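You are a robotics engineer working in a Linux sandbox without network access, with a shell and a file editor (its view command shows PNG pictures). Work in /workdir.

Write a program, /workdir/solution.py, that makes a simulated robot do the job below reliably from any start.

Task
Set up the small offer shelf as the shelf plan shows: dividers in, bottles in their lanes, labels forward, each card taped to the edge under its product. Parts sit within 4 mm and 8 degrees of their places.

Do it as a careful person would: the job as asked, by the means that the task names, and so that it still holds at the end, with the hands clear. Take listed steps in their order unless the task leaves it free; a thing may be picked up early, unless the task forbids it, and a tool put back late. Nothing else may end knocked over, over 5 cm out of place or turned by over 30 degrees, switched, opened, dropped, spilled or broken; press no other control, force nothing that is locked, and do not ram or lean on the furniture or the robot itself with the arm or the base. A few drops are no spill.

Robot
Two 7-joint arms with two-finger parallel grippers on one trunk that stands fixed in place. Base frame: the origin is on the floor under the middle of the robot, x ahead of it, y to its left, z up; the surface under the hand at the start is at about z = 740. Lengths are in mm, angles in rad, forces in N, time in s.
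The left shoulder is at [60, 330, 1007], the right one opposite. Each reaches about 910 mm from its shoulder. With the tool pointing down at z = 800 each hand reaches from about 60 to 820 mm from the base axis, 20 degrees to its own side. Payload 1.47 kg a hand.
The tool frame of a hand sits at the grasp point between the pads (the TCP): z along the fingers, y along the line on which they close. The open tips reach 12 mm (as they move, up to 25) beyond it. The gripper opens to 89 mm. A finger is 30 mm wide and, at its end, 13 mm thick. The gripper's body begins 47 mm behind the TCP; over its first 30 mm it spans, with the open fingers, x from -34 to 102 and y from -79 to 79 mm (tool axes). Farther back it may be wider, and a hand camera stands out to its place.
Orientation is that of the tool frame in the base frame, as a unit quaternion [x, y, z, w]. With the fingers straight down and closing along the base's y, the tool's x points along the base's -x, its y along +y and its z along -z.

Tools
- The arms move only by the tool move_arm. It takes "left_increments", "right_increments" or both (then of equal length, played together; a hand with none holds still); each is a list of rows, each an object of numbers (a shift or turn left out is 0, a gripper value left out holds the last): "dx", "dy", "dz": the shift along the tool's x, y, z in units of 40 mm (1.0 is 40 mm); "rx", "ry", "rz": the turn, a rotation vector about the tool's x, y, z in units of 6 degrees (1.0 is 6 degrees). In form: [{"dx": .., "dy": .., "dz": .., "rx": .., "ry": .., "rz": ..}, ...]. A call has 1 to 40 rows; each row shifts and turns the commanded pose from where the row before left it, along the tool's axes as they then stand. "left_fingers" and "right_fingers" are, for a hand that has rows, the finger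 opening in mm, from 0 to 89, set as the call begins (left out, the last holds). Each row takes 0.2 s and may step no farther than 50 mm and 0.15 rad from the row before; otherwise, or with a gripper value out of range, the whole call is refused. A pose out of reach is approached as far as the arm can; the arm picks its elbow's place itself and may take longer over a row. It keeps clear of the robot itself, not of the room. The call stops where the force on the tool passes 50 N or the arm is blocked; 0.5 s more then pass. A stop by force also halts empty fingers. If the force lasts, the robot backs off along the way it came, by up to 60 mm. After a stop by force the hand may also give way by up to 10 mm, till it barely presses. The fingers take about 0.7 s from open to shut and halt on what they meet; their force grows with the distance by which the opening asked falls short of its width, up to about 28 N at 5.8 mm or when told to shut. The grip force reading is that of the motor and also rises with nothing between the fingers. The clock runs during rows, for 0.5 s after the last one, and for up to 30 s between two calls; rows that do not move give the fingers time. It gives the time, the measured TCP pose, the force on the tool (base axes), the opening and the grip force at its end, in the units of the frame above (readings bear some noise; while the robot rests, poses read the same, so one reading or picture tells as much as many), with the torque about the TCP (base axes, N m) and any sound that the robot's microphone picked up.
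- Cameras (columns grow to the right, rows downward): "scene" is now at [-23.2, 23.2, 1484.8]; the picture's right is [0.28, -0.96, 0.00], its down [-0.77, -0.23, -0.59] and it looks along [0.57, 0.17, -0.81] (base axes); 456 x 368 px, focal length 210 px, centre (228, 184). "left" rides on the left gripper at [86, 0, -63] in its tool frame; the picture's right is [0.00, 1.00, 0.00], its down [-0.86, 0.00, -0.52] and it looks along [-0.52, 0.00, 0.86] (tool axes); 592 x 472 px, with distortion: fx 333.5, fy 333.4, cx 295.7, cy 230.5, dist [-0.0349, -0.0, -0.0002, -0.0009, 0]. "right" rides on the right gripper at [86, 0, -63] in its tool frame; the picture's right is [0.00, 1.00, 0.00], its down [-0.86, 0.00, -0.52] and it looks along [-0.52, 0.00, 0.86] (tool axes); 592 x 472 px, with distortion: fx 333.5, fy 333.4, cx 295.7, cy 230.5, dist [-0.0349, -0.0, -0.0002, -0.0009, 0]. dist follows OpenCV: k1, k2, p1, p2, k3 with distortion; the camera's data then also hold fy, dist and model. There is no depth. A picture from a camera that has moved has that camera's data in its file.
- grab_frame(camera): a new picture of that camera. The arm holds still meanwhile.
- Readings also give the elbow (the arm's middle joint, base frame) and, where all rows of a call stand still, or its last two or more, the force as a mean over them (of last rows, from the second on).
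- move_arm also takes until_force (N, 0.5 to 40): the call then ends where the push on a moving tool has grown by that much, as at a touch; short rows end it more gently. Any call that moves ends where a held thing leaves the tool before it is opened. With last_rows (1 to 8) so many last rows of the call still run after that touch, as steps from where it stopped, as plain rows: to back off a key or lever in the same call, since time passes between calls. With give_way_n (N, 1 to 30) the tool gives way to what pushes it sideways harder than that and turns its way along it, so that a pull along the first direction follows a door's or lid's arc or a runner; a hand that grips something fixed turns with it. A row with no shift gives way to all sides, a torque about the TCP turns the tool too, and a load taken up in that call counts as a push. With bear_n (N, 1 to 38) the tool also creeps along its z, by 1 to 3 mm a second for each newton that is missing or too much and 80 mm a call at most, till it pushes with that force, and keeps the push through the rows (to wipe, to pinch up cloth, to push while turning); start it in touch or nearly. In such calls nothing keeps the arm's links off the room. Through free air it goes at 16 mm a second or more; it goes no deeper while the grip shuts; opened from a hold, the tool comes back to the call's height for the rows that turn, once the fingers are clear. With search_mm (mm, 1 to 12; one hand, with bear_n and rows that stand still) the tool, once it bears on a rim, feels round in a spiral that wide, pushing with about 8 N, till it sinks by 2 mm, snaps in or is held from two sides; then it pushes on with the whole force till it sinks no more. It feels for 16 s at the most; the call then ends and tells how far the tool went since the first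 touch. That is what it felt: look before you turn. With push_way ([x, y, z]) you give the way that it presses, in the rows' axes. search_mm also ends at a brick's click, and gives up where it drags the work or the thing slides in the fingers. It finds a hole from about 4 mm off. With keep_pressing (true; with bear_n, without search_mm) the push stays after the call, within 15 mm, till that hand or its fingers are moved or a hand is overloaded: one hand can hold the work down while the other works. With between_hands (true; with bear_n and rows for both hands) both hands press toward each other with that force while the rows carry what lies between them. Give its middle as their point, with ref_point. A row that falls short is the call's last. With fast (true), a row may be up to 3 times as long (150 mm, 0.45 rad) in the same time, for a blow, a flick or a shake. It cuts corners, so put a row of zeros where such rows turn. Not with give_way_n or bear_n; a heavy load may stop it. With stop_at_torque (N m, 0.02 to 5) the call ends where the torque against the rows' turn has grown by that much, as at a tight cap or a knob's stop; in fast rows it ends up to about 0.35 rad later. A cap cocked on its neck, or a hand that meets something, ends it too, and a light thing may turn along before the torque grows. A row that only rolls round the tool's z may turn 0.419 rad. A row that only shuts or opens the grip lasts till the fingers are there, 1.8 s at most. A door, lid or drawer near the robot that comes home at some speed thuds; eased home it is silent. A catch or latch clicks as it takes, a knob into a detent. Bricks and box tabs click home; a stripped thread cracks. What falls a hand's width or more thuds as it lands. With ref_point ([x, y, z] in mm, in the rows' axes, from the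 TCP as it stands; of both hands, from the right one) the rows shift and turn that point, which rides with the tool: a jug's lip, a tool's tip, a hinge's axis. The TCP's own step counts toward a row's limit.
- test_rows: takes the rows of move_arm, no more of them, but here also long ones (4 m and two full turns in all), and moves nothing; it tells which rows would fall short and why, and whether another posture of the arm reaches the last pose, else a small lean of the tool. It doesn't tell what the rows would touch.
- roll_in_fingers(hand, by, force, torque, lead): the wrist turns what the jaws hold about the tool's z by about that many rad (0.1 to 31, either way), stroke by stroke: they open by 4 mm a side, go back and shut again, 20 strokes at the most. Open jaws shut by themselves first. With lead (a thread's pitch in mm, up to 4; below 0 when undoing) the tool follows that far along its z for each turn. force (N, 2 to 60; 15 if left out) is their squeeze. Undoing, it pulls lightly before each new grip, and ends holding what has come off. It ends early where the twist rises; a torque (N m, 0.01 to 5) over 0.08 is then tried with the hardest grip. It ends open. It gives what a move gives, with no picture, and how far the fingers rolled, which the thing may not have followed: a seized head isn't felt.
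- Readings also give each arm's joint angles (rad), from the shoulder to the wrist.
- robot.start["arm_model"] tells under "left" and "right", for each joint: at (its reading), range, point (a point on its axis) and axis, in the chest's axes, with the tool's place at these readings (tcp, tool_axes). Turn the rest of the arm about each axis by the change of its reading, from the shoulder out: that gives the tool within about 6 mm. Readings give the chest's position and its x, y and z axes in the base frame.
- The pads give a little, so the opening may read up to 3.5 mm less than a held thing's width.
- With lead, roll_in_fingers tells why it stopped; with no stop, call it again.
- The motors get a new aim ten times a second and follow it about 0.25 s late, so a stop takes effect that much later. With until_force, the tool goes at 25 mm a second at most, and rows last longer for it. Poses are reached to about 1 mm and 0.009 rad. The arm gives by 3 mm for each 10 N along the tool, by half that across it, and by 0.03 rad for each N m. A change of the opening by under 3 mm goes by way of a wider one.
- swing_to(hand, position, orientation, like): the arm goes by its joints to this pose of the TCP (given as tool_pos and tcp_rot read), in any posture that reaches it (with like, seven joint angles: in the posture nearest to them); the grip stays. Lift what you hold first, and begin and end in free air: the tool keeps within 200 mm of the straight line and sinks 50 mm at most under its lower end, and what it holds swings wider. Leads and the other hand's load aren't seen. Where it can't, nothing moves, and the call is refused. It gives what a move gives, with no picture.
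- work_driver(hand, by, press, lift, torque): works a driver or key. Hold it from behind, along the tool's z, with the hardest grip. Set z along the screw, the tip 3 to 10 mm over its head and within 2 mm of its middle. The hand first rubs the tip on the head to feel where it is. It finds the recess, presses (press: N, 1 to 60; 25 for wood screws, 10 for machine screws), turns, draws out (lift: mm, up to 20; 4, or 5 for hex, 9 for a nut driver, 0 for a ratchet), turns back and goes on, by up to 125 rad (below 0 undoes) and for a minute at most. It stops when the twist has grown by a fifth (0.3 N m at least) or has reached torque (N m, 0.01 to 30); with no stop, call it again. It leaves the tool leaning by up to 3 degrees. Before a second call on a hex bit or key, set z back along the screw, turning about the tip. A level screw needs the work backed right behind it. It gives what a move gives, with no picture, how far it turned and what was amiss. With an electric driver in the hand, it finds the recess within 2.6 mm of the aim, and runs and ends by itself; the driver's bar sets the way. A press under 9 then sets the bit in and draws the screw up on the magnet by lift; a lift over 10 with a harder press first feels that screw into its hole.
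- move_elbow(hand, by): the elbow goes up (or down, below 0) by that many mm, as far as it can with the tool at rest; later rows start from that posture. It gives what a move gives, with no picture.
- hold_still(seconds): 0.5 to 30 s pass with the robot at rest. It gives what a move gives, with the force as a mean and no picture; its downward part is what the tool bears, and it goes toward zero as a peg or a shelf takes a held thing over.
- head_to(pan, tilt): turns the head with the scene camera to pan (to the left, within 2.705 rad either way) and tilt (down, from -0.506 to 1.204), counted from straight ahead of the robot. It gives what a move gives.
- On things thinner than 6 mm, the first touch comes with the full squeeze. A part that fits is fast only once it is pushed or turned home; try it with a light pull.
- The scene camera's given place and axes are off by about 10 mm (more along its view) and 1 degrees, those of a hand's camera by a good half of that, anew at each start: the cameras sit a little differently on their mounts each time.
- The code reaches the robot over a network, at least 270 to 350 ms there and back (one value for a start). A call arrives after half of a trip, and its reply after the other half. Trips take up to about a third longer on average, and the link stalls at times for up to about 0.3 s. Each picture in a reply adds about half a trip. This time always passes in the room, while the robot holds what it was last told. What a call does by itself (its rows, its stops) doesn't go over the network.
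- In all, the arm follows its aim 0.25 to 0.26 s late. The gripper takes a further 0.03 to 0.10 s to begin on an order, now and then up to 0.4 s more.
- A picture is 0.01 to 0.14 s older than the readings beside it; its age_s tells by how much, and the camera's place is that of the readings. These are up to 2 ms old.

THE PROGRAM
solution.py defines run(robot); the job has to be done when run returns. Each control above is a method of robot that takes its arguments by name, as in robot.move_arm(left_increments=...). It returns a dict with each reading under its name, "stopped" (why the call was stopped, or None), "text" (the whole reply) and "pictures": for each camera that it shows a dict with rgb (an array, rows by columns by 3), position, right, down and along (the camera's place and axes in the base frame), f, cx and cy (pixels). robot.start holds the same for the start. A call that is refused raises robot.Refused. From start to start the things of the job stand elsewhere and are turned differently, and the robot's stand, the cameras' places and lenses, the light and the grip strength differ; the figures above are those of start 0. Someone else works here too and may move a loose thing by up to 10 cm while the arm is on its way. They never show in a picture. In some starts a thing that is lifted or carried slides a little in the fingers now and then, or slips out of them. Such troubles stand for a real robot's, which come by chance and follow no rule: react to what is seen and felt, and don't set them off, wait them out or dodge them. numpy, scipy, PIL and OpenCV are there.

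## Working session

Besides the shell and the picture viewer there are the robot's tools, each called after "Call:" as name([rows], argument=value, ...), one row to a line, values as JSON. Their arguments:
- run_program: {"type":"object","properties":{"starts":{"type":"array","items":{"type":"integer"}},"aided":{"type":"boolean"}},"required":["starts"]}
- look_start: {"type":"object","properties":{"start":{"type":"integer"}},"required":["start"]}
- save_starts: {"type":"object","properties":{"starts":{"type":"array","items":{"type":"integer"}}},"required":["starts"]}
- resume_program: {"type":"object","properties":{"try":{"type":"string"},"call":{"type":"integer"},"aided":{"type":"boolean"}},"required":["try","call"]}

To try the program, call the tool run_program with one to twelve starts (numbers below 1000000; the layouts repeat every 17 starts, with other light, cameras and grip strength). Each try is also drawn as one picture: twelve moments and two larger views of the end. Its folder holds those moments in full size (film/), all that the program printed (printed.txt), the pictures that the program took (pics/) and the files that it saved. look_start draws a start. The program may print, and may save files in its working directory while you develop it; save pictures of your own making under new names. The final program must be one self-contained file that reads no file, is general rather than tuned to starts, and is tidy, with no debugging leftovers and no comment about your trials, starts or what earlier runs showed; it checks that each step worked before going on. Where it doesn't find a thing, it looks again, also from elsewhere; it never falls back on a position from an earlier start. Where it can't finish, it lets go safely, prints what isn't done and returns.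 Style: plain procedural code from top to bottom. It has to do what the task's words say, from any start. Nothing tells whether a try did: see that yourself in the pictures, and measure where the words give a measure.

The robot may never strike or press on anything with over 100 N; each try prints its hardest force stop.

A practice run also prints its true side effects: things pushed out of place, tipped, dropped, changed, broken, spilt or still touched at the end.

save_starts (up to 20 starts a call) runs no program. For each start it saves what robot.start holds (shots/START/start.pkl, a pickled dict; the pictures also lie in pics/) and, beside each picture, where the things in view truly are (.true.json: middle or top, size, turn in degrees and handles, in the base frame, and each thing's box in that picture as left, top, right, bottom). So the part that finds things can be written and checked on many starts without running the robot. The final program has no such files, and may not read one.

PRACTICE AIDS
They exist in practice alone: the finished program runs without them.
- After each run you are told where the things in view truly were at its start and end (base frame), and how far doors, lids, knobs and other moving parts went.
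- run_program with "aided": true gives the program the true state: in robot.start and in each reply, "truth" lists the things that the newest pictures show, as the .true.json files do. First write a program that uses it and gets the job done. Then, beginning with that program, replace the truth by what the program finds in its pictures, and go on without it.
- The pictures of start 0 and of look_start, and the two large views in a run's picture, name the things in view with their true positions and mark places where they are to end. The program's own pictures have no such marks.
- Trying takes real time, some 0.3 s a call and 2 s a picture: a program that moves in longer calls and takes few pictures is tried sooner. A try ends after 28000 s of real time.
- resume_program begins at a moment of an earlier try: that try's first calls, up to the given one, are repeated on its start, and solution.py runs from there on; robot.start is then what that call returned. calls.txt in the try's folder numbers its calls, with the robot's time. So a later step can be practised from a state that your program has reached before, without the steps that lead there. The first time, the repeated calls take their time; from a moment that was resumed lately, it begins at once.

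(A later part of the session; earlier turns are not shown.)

```bash
cd /workdir; ls; wc -l src/*.py dev/*.py; cat build.sh; cat src/a_base.py src/b_arm.py
```

```text
__pycache__
build.sh
dev
pics
runs
shots
solution.py
src
start0
t_truth.py
    90 src/a_base.py
   100 src/b_arm.py
   282 src/c_motion.py
   121 src/d_camera.py
   123 src/e_shelf.py
   145 src/f_colour.py
   129 src/g_fit.py
   253 src/g_hunt.py
   172 src/h_plan.py
   242 src/i_handle.py
   157 src/j_job.py
   155 dev/aided_run.py
    59 dev/base0.py
    28 dev/cam0.py
    33 dev/fake.py
    22 dev/fit_label.py
    17 dev/fit_shape.py
    42 dev/fit_shape2.py
    32 dev/kin0.py
    64 dev/lib.py
    14 dev/mont.py
    53 dev/mot0.py
     1 dev/only_survey.py
    49 dev/survey_run.py
    19 dev/t1.py
    66 dev/t2.py
    10 dev/t3.py
    15 dev/t_cal.py
    24 dev/t_confirm.py
    37 dev/t_plan.py
    24 dev/t_survey.py
    73 dev/tail_log.py
    35 dev/x1.py
    10 dev/x_base.py
    28 dev/x_glue.py
    26 dev/x_glue2.py
  2750 total
#!/bin/bash
# build.sh extra-files... : joins src/*.py and the given files into solution.py
cd /workdir && cat src/[a-z]_*.py "$@" > solution.py && python3 -m py_compile solution.py && wc -l solution.py
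"""Sets up the offer shelf: dividers into the slots, bottles into the lanes, cards onto the edge.

Lengths are in mm. A pose is a 4 x 4 matrix in the base frame. The shelf's frame lies in the middle
of the deck's front edge, with x to the back, y to the left and z up. A thing's frame has the same
axes once the thing is in its place; it lies in a bottle's foot and in a plate's top edge.
"""
import functools
import itertools
from types import SimpleNamespace

import cv2
import numpy as np
from scipy.ndimage import gaussian_filter1d
from scipy.optimize import least_squares
from scipy.spatial.transform import Rotation

HANDS = ("left", "right")
SIDE = {"left": 1, "right": -1}
OTHER = {"left": "right", "right": "left"}
PRODUCTS = ("floor wash", "surface cleaner", "bath cleaner", "toilet gel")

TABLE_Z = 740.0
DECK_HEIGHT = 104.4
DECK_DEPTH, DECK_HALF, EDGE_DROP = 148.9, 238.0, 35.0
PITCH, SLOT_X = 108.0, 78.0

world = SimpleNamespace()


# ---------------------------------------------------------------- geometry

def unit(vector):
    return np.asarray(vector, float) / np.linalg.norm(vector)


def wrap(angle):
    return (angle + np.pi) % (2 * np.pi) - np.pi


def shift(x, y, z):
    pose = np.eye(4)
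    pose[:3, 3] = x, y, z
    return pose


def turn(x, y, z):
    pose = np.eye(4)
    pose[:3, :3] = cv2.Rodrigues(np.array([x, y, z], float))[0]
    return pose


def upright(x, y, z, yaw):
    return shift(x, y, z) @ turn(0, 0, yaw)


def inverse(pose):
    return np.linalg.inv(pose)


def apply(pose, points):
    return np.asarray(points, float) @ pose[:3, :3].T + pose[:3, 3]


def rotation_vector(pose):
    return Rotation.from_matrix(pose[:3, :3]).as_rotvec()


def yaw_of(pose):
    return np.arctan2(pose[1, 0] - pose[0, 1], pose[0, 0] + pose[1, 1])


def tilt_of(pose):
    return np.arccos(np.clip(pose[2, 2], -1, 1))


def distance(first, second):
    return np.linalg.norm(first[:3, 3] - second[:3, 3])


def angle_between(first, second):
    return np.linalg.norm(rotation_vector(inverse(first) @ second))


def grid(*axes):
    return np.stack(np.meshgrid(*axes, indexing="ij"), -1).reshape(-1, len(axes)).astype(float)


DOWN = turn(np.pi, 0, 0)


# ---------------------------------------------------------------- the arms' reach

def load_arms(start):
    chest = np.eye(4)
    chest[:3, :3], chest[:3, 3] = np.transpose(start["chest axes"]), start["chest position"]
    world.arm = {}
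    for hand in HANDS:
        model = start["arm_model"][hand]
        axes = np.array([unit(chest[:3, :3] @ axis) for axis in model["axis"]])
        tool = turn(*Rotation.from_matrix(chest[:3, :3] @ np.transpose(model["tool_axes"])).as_rotvec())
        tool[:3, 3] = apply(chest, model["tcp"])
        points = apply(chest, model["point"])
        cross = np.array([np.cross(np.eye(3), axis) for axis in axes])
        world.arm[hand] = SimpleNamespace(
            zero=np.array(model["at"]), limits=np.transpose(model["range"]), points=points, axes=axes,
            cross=cross, cross2=cross @ cross, tool=tool, shoulder=points[0])


def forward(hand, joints):
    """The tool's pose, and a point on each joint's axis with that axis."""
    arm = world.arm[hand]
    angles = (joints - arm.zero)[:, None, None]
    turns = np.eye(3) + np.sin(angles) * arm.cross + (1 - np.cos(angles)) * arm.cross2
    links = np.tile(np.eye(4), (7, 1, 1))
    links[:, :3, :3], links[:, :3, 3] = turns, arm.points - (turns @ arm.points[..., None])[..., 0]
    for i in range(1, 7):
        links[i] = links[i - 1] @ links[i]
    points = (links[:, :3, :3] @ arm.points[..., None])[..., 0] + links[:, :3, 3]
    return links[6] @ arm.tool, points, (links[:, :3, :3] @ arm.axes[..., None])[..., 0]


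def solve_joints(hand, pose, joints, spare=0.06):
    """The joints nearest to the given ones that reach the pose, or None."""
    low, high = world.arm[hand].limits
    for _ in range(25):
        tool, points, axes = forward(hand, joints)
        miss = np.concatenate([pose[:3, 3] - tool[:3, 3], 200 * cv2.Rodrigues(pose[:3, :3] @ tool[:3, :3].T)[0][:, 0]])
        if miss @ miss < 0.25:
            return joints if np.all((joints > low + spare) & (joints < high - spare)) else None
        jacobian = np.vstack([np.cross(axes, tool[:3, 3] - points).T, 200 * axes.T])
        step = jacobian.T @ np.linalg.solve(jacobian @ jacobian.T + 25 * np.eye(6), miss)
        joints = joints + step * min(1, 0.35 / np.abs(step).max())
    return None


def bearing(hand, point):
    way = point - world.arm[hand].shoulder
    return np.arctan2(way[1], way[0])


def lean_and_roll(hand, pose):
    """The tool's lean from straight down, and its roll from the camera facing away from the shoulder."""
    axis = np.array([pose[1, 2], -pose[0, 2], 0])
    size = np.linalg.norm(axis)
    lean = axis / max(size, 1e-9) * np.arctan2(size, -pose[2, 2])
    side = turn(*-lean)[:3, :3] @ pose[:3, 0]
    return lean, wrap(np.arctan2(side[1], side[0]) - bearing(hand, pose[:3, 3] - 200 * pose[:3, 2]))


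def stretch(hand, pose):
    """How far the wrist is from the shoulder; the straight arm spans 649 mm."""
    way = pose[:3, 3] - 247 * pose[:3, 2] - world.arm[hand].shoulder
    along = way @ pose[:3, 2]
    return np.hypot(along, np.sqrt(max(way @ way - along ** 2, 0)) - 76)


def easy_joints(hand, pose):
    """The joints that reach the pose with the elbow up, well within their ranges, or None."""
    roll = lean_and_roll(hand, pose)[1]
    if not 190 < stretch(hand, pose) < 644 or abs(roll) > 2.75:
        return None
    guess = [-SIDE[hand] * bearing(hand, pose[:3, 3] - 200 * pose[:3, 2]), 0.2, 0, 1.6, 0, 1.3, SIDE[hand] * roll]
    joints = solve_joints(hand, pose, np.array(guess), spare=0.25)
    return joints if joints is not None and 0.3 < joints[5] < 2.7 and abs(joints[4]) < 1.7 else None


def between(hand, start, goal, step=40.0):
    """Poses along the straight line, rolling the way round that the last joint allows."""
    (lean0, roll0), (lean1, roll1) = lean_and_roll(hand, start), lean_and_roll(hand, goal)
    yaw0 = roll0 + bearing(hand, start[:3, 3] - 200 * start[:3, 2])
    yaw1 = roll1 + bearing(hand, goal[:3, 3] - 200 * goal[:3, 2])
    if abs(wrap(yaw1 - yaw0)) < 0.3:
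        yaw1 = yaw0 + wrap(yaw1 - yaw0)
    count = int(max(distance(start, goal) / step, (np.linalg.norm(lean1 - lean0) + abs(yaw1 - yaw0)) / 0.13)) + 1
    return [shift(*(start[:3, 3] * (1 - t) + goal[:3, 3] * t)) @ turn(*(lean0 * (1 - t) + lean1 * t))
            @ turn(0, 0, yaw0 * (1 - t) + yaw1 * t) @ DOWN for t in np.arange(1, count + 1) / count]


def follow(hand, poses, joints):
    """The joints that the arm goes through along the poses, or None where it cannot follow."""
    track = []
    for pose in poses:
        after = solve_joints(hand, pose, joints) if stretch(hand, pose) < 647 else None
        if after is None or np.abs(after - joints).max() > 0.45:
            return None
        joints = after
        track.append(joints)
    return track
```

```bash
cd /workdir; cat src/c_motion.py src/d_camera.py
```

```text
# ---------------------------------------------------------------- room to move in

def box(pose, low, high):
    low, high = np.array(low, float), np.array(high, float)
    return pose @ shift(*(low + high) / 2), np.abs(high - low) / 2


def boxes_of(thing, pose):
    if thing.kind == "bottle":
        return [box(pose, (-18.5, -27, 0), (18.5, 27, 122)), box(pose, (-13.5, -13.5, 122), (13.5, 13.5, 153))]
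    if thing.kind == "divider":
        return [box(pose, (-2.5, -55.5, -55), (2.5, 55.5, 0))]
    return [box(pose, (-0.5, -45, -64), (0.5, 45, 0))]


def shelf_boxes():
    return [box(world.shelf, low, high) for low, high in (
        ((0, -DECK_HALF, -DECK_HEIGHT), (DECK_DEPTH, DECK_HALF, 0)), ((145, -DECK_HALF, 38), (150, DECK_HALF, 59)),
        ((122, -242, 0), (151, -222, 63)), ((122, 222, 0), (151, 242, 63)))]


def as_room(boxes):
    return np.array([inverse(pose) for pose, _ in boxes]), np.array([half for _, half in boxes])


def loose_boxes(without=None):
    """The plan and the things whose places are known, apart from those in the hands."""
    found = [] if world.plan is None else [box(world.plan, (-3, -213, -34), (60, 213, 270))]
    for thing in world.things:
        if thing.pose is not None and all(thing is not left_out for left_out in (without, *world.load.values())):
            found += boxes_of(thing, thing.pose)
    return found


def scenery(without=None):
    """The table, the robot's neck, the shelf, the wall behind it and all that is known to stand about."""
    base = np.eye(4)
    found = [box(base, (-500, -1200, 0), (1500, 1200, TABLE_Z)), box(base, (-90, -60, 0), (30, 60, 1600))]
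    if world.shelf is not None:
        found += shelf_boxes() + [box(world.shelf, (500, -900, -99), (600, 900, 900))]
    return found + world.stands + loose_boxes(without)


def obstacles(without=None):
    """Everything that an arm must not touch, with the space that it has not yet seen into."""
    return as_room(scenery(without) + world.unseen)


def hand_boxes(hand):
    tool, half = pose_of(hand), world.reading[hand + "_width"] / 2
    return [box(tool, (-16, side * half, -30), (16, side * (half + 14), 26)) for side in (-1, 1)] + [
        box(tool, (-18, -half - 42, -50), (18, half + 42, -25)), box(tool, (-38, -52, -250), (38, 52, -47)),
        box(tool, (30, -25, -130), (112, 25, -50))]


def hand_balls(opening):
    """The gripper with its camera as balls: x, y, z and radius in the tool's frame."""
    finger, knuckle = opening / 2 + 6.5, max(opening / 2 + 20, 36)
    return np.vstack([
        grid((-8, 8), (-finger, finger), (18, 5, -10, -25), (7,)), grid((0,), (-knuckle, knuckle), (-45, -65), (15,)),
        grid((0,), (-16, 16), (-82, -115, -150), (35,)), grid((0,), (0,), (-195, -240), (48,)),
        [(90, 0, -80, 23), (55, 0, -110, 22)]])


def thing_balls(thing, pose=np.eye(4)):
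    """Points all over a thing, as balls of no size."""
    points = [apply(middle, grid((-1, 1), (-1, 0, 1), (-1, -0.3, 0.3, 1)) * half) for middle, half in boxes_of(thing, pose)]
    return np.pad(np.vstack(points), ((0, 0), (0, 1)))


def carried(balls, poses):
    poses = np.asarray(poses)
    centres = balls[:, :3] @ poses[:, :3, :3].transpose(0, 2, 1) + poses[:, None, :3, 3]
    return np.concatenate([centres, np.broadcast_to(balls[:, 3:], centres.shape[:2] + (1,))], -1)


def link_balls(hand, joints):
    points = forward(hand, joints)[1]
    centres = np.vstack([np.linspace(points[1], points[3], 5)[1:], np.linspace(points[3], points[4], 7)[1:]])
    return np.pad(centres, ((0, 0), (0, 1)), constant_values=58)


def other_arm(hand):
    other = OTHER[hand]
    stand = [np.append(world.arm[other].shoulder - (0, 0, down), 70) for down in (0, 100, 200)]
    return np.vstack([stand, link_balls(other, joints_of(other)), carried(balls_of(other), [pose_of(other)])[0]])


def balls_of(hand):
    balls = hand_balls(max(world.reading[hand + "_width"], world.opening[hand]))
    return balls if world.load[hand] is None else np.vstack([balls, thing_balls(world.load[hand], inverse(world.grasp[hand].pose))])


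def gaps(balls, room, arm=None):
    """How far each ball is from the nearest obstacle; the other arm counts as 30 mm thicker than it is."""
    x, y, z, radius = flat = balls.reshape(-1, 4).T.astype(np.float32)
    frames, halves = (part.astype(np.float32) for part in room)
    beyond = [np.abs(frames[:, i, :3] @ flat[:3] + frames[:, i, 3:]) - halves[:, i, None] for i in range(3)]
    gap = np.sqrt(sum(np.maximum(each, 0) ** 2 for each in beyond).min(0))
    if arm is not None:
        ax, ay, az, thick = arm.T.astype(np.float32)[..., None]
        gap = np.minimum(gap, (np.sqrt((x - ax) ** 2 + (y - ay) ** 2 + (z - az) ** 2) - thick - 30).min(0))
    return (gap - radius).reshape(balls.shape[:-1])


def depths(eye, ways, room):
    """How far along each way from the eye, in its own lengths, the first obstacle lies."""
    start = (room[0][:, :3, :3] @ eye + room[0][:, :3, 3]).astype(np.float32)
    enter, leave = -np.inf, np.inf
    for i in range(3):
        way = room[0][:, i, :3].astype(np.float32) @ ways.T.astype(np.float32) + 1e-9
        near, far = ((side * room[1][:, i] - start[:, i]).astype(np.float32)[:, None] / way for side in (-1, 1))
        enter, leave = np.maximum(enter, np.minimum(near, far)), np.minimum(leave, np.maximum(near, far))
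    return np.where((enter < leave) & (leave > 0), enter, 1e4).min(0)


def in_sight(eye, points, room):
    return depths(eye, points - eye, room) > 0.985


def within_reach(hand, pose, pivot, leans=range(0, 46, 5), limit=630):
    """The pose, leaned about the pivot (a point of the tool) until the arm reaches it; or None."""
    point = apply(pose, pivot)
    way = bearing(hand, point)
    for lean in np.radians(leans):
        leaned = shift(*point) @ turn(lean * np.sin(way), -lean * np.cos(way), 0) @ shift(*-point) @ pose
        if stretch(hand, leaned) < limit:
            return leaned
    return None


def detours(hand, start, goal, pivot):
    """Lists of poses to go by, the shortest first."""
    rng = np.random.default_rng(0)
    ends = [apply(pose, pivot) for pose in (start, goal)]
    middle = between(hand, start, goal)
    middle = middle[(len(middle) - 1) // 2]
    ways = [(0, [])]
    for i in range(400):
        level = np.interp(rng.random(), (0, 1), (max(ends[0][2], ends[1][2]), 1230))
        stray = rng.normal(size=(3, 2)) * np.array([[40], [130], [40]]) * (rng.random((3, 1)) < (i > 20) * 0.5)
        vias = [shift(*offset, level - apply(pose, pivot)[2]) @ pose for pose, offset in zip((start, middle, goal), stray)]
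        vias = [via for via, kept in zip(vias, rng.random(3) < 0.8) if kept]
        points = np.array([ends[0]] + [apply(via, pivot) for via in vias] + [ends[1]])
        ways.append((np.linalg.norm(np.diff(points, axis=0), axis=1).sum() + 15 * len(vias), vias))
    for _, vias in sorted(ways, key=lambda way: way[0]):
        vias = [within_reach(hand, via, pivot) for via in vias]
        if all(via is not None for via in vias):
            yield vias


def route(hand, start, goal, joints, balls, room, step):
    """Poses from start to goal that the arm can follow with 25 mm to spare, or nearly as much as the ends leave."""
    arm = other_arm(hand)
    ends = carried(balls, [start, goal])
    at_ends = gaps(ends, room, arm).min(1)
    at_ends = np.minimum(0.75 * at_ends, at_ends - 1)

    def free(poses):
        swept = carried(balls, poses)
        gone = np.linalg.norm(swept[:, None, :, :2] - ends[..., :2], axis=3)
        return np.all(gaps(swept, room, arm) >= np.minimum(25, (at_ends[:, None] + 0.1 * gone).min(1)))

    for vias in detours(hand, start, goal, np.array([0, 0, balls[:, 2].max()])):
        legs = list(itertools.pairwise([start, *vias, goal]))
        poses = [pose for leg in legs for pose in between(hand, *leg, step)]
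        if min(np.hypot(*(pose[:2, 3] - world.arm[hand].shoulder[:2])) for pose in poses) < 150 or not free(poses[::3]):
            continue
        track = follow(hand, poses, joints) if free([pose for leg in legs for pose in between(hand, *leg, 10)]) else None
        if track and gaps(np.array([link_balls(hand, q) for q in track]), room, arm).min() > 15:
            return poses
    return None


# ---------------------------------------------------------------- moving

def pose_of(hand):
    pose = shift(*world.reading[hand + "_tool_pos"])
    pose[:3, :3] = Rotation.from_quat(world.reading[hand + "_tcp_rot"]).as_matrix()
    return pose


def joints_of(hand):
    return np.array(world.reading[hand + "_joint angles"], float)


def play(hand, poses, fingers=None, rest=2, **options):
    """Moves the hand through the poses; gives why it was stopped, or None."""
    rows = []
    for pose in poses:
        step = inverse(world.aim[hand]) @ pose
        values = np.concatenate([step[:3, 3] / 40, rotation_vector(step) / np.radians(6)])
        rows.append(dict(zip(("dx", "dy", "dz", "rx", "ry", "rz"), map(float, values))))
        world.aim[hand] = pose
    rows += [{"dx": 0.0}] * rest
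    if fingers is not None:
        options[hand + "_fingers"] = world.opening[hand] = float(fingers)
    for first in range(0, len(rows), 40):
        world.reading = world.robot.move_arm(**{hand + "_increments": rows[first:first + 40]}, **options)
        stopped = world.reading["stopped"] or ("out of reach" if "out of reach" in world.reading["text"] else None)
        if stopped:
            world.aim[hand] = pose_of(hand)
            return stopped
    return None


def glide(hand, goal, step=20.0, **options):
    return play(hand, between(hand, world.aim[hand], goal, step), **options)


def nudge(hand, way, step=20.0, **options):
    return glide(hand, shift(*way) @ world.aim[hand], step, **options)


def set_fingers(hand, opening):
    play(hand, [], opening, rest=2 + int(abs(opening - world.reading[hand + "_width"]) / 22))


def settle(hand, goal, within=0.7):
    """Corrects the aim until the measured pose is the goal."""
    for gain in (1, 0.8, 0.7, 0.6, 0.5, 0.5):
        miss = goal[:3, 3] - pose_of(hand)[:3, 3]
        twist = rotation_vector(goal @ inverse(pose_of(hand)))
        if np.linalg.norm(miss) < within and np.linalg.norm(twist) < 0.008:
            return
        aim = turn(*gain * twist) @ world.aim[hand]
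        aim[:3, 3] = world.aim[hand][:3, 3] + gain * miss
        must(glide(hand, aim, 10.0))


def must(stopped):
    if stopped:
        raise RuntimeError(f"a move was stopped: {stopped}")


def straighten_arm(hand):
    """Brings the elbow back up and the joints back toward the middle of their ranges, where they have drifted."""
    pose, joints = pose_of(hand), joints_of(hand)
    easy = easy_joints(hand, pose)
    if easy is None or np.abs(easy - joints).max() < 0.55:
        return
    swept = carried(balls_of(hand), [forward(hand, q)[0] for q in np.linspace(joints, easy, 12)])
    if world.load[hand] is None and gaps(swept, obstacles(), other_arm(hand)).min() > 55:
        try:
            world.reading = world.robot.swing_to(
                hand=hand, position=pose[:3, 3].tolist(), like=easy.tolist(),
                orientation=Rotation.from_matrix(pose[:3, :3]).as_quat().tolist())
        except world.robot.Refused:
            pass
    if forward(hand, easy)[1][3, 2] - forward(hand, joints_of(hand))[1][3, 2] > 20:
        world.reading = world.robot.move_elbow(hand=hand, by=300)
    world.aim[hand] = pose_of(hand)


def way_to(hand, goal, fingers=None):
    balls = balls_of(hand) if fingers is None else np.vstack([balls_of(hand), hand_balls(fingers)])
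    step = 45.0 if world.load[hand] is None else 20.0
    return route(hand, world.aim[hand], goal, joints_of(hand), balls, obstacles(), step)


def travel(hand, goal, fingers=None):
    """Takes the hand to the goal, clear of everything known."""
    poses = way_to(hand, goal, fingers)
    if poses is None:
        raise RuntimeError(f"the {hand} hand finds no free way")
    must(play(hand, poses, fingers, rest=3))


def park_pose(hand):
    return shift(380, SIDE[hand] * 560, 1130) @ turn(0, 0, SIDE[hand] * 0.6) @ DOWN


def is_parked(hand):
    return distance(world.aim[hand], park_pose(hand)) < 10


def park(hand):
    if not is_parked(hand):
        travel(hand, park_pose(hand))
        straighten_arm(hand)


# ---------------------------------------------------------------- cameras

LENS = shift(86, 0, -63) @ turn(0, -0.5439, 0) @ turn(0, 0, np.pi / 2)


def mounted(view, error):
    """The view with its camera's place corrected by the mount's error (mm, then 1/300 rad)."""
    pose = view.given @ shift(*error[:3]) @ turn(*error[3:] / 300)
    return SimpleNamespace(**{**vars(view), "pose": pose, "eye": pose[:3, 3]})


def project(view, points):
    local = (np.asarray(points, float) - view.eye) @ view.pose[:3, :3]
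    x, y = (local[..., i] / np.maximum(local[..., 2], 1e-3) for i in (0, 1))
    k1, k2, p1, p2, k3 = view.distortion
    r2 = np.minimum(x * x + y * y, 3)
    radial = 1 + r2 * (k1 + r2 * (k2 + r2 * k3))
    return np.stack([x * radial + 2 * p1 * x * y + p2 * (r2 + 2 * x * x),
                     y * radial + 2 * p2 * x * y + p1 * (r2 + 2 * y * y)], -1) * view.focal + view.centre


def sample(image, pixels, smooth=cv2.INTER_LINEAR):
    """The image's values at the pixels; 0 outside it."""
    flat = np.clip(pixels, -9, 9999).astype(np.float32).reshape(-1, 2)
    rows = np.pad(flat, ((0, -len(flat) % 256 or 256), (0, 0))).reshape(-1, 256, 2)
    values = cv2.remap(image, rows, None, smooth).reshape((-1,) + image.shape[2:])
    return values[:len(flat)].reshape(pixels.shape[:-1] + image.shape[2:])


def paint(mask, view, points, value):
    corners = np.clip(project(view, points), -3000, 3000).astype(np.int32)
    cv2.fillConvexPoly(mask, cv2.convexHull(corners), value)


def make_view(camera, picture):
    """A picture with its camera, a mask without the hand's own fingers, and the other hand's boxes."""
    given = shift(*picture["position"])
    given[:3, :3] = Rotation.from_matrix(np.column_stack([picture[k] for k in ("right", "down", "along")])).as_matrix()
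    rgb = picture["rgb"].astype(np.float32)
    view = mounted(SimpleNamespace(
        camera=camera, given=given, rgb=rgb, features={}, focal=np.array([picture["f"], picture.get("fy", picture["f"])]),
        centre=np.array([picture["cx"], picture["cy"]]), distortion=np.array(picture.get("dist", np.zeros(5)), float),
        clear=np.pad(np.ones((rgb.shape[0] - 8, rgb.shape[1] - 8), np.float32), 4), hand=[]), world.mount[camera])
    if camera in HANDS:
        view.hand, opening = hand_boxes(OTHER[camera]), world.reading[camera + "_width"]
        view.clear[-40:] = 0
        tip = 26 - 12.5 * (opening / 89) ** 3
        for side, (inner, outer, short) in itertools.product((-1, 1), ((-1, 12, 0), (3, 22, 28), (6, 46 - opening / 8, 52))):
            finger = grid((-16, 16), side * (opening / 2 + np.array([inner, outer])), (-55, tip - short))
            paint(view.clear, view, apply(pose_of(camera), finger), 0)
    return view


def photograph(camera):
    view = make_view(camera, world.robot.grab_frame(camera=camera)["pictures"][camera])
    return view if world.shelf is None else balance(view)


def screens(view, thing=None):
    """What can hide the thing in the view."""
    return as_room(scenery(thing) + view.hand)


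def viewpoints(hand, eyes, target, roll=None):
    """Free poses of the hand from which its camera looks at the target, at most one for each eye."""
    room, arm, balls = obstacles(), other_arm(hand), balls_of(hand)
    wanted = 0.5 * lean_and_roll(hand, world.aim[hand])[1] if roll is None else roll
    for eye in eyes:
        along = unit(target - eye)
        right = unit(np.cross(along, (0.01, 1, 0.1)))
        camera = shift(*eye)
        camera[:3, :3] = np.column_stack([right, np.cross(along, right), along])
        options = []
        for spin in np.radians(np.arange(0, 360, 15)):
            pose = camera @ turn(0, 0, spin) @ inverse(LENS)
            lean, rolled = lean_and_roll(hand, pose)
            if stretch(hand, pose) < 632 and np.hypot(*(pose[:2, 3] - world.arm[hand].shoulder[:2])) > 220:
                options.append((abs(rolled - wanted) + max(np.linalg.norm(lean) - 0.9, 0) * 3, pose))
        for _, pose in sorted(options, key=lambda option: option[0]):
            joints = easy_joints(hand, pose)
            if joints is not None and gaps(np.vstack([carried(balls, [pose])[0], link_balls(hand, joints)]), room, arm).min() > 30:
                yield pose
                break


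def look_from(hand, eyes, target, roll=None):
    """A view of the target from the first of the eyes that the hand's camera gets to; None if there is none."""
    for pose in itertools.islice(viewpoints(hand, eyes, target, roll), 4):
        poses = way_to(hand, pose)
        if poses is not None:
            must(play(hand, poses, rest=3))
            view = photograph(hand)
            straighten_arm(hand)
            return view
    return None


def look(hand, eye, target, roll=None):
    """A view of the target from the eye, or from as near to it as the hand gets; None if it gets nowhere."""
    return look_from(hand, np.linspace(eye, world.arm[hand].shoulder + (300, 0, 200), 16), target, roll)


def look_at_face(hand, thing, pose, away, shunned=()):
    """A view of a thing's face (a card's front), as square and as little hidden as can be had, from a new side."""
    spots = apply(pose, {"bottle": grid((0,), (-15, 15), (25, 50, 75)), "divider": grid((0,), (-50, 50), (-5, -35)),
                         "card": grid((0,), (-40, 0, 40), (-5, -40))}[thing.kind])
    room, target, options = as_room(scenery(thing) + hand_boxes(OTHER[hand])), spots.mean(0), []
    for azimuth, height in np.radians(grid(range(0, 360, 20), (25, 35, 45, 55, 65, 80))):
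        way = np.array([np.cos(azimuth) * np.cos(height), np.sin(azimuth) * np.cos(height), np.sin(height)])
        facing = -way @ pose[:3, 0] if thing.kind == "card" else abs(way @ pose[:3, 0])
        eye = target + away * way
        if facing > 0.25 and all(np.linalg.norm(eye - view.eye) > 100 for view in shunned):
            shown = in_sight(eye, spots, room).mean()
            options.append((min(facing, 0.65) * shown ** 2 - np.linalg.norm(eye - world.aim[hand][:3, 3]) / 3000, eye))
    return look_from(hand, [eye for _, eye in sorted(options, key=lambda option: -option[0])], target)


def on_shelf(*point):
    return apply(world.shelf, point)
```

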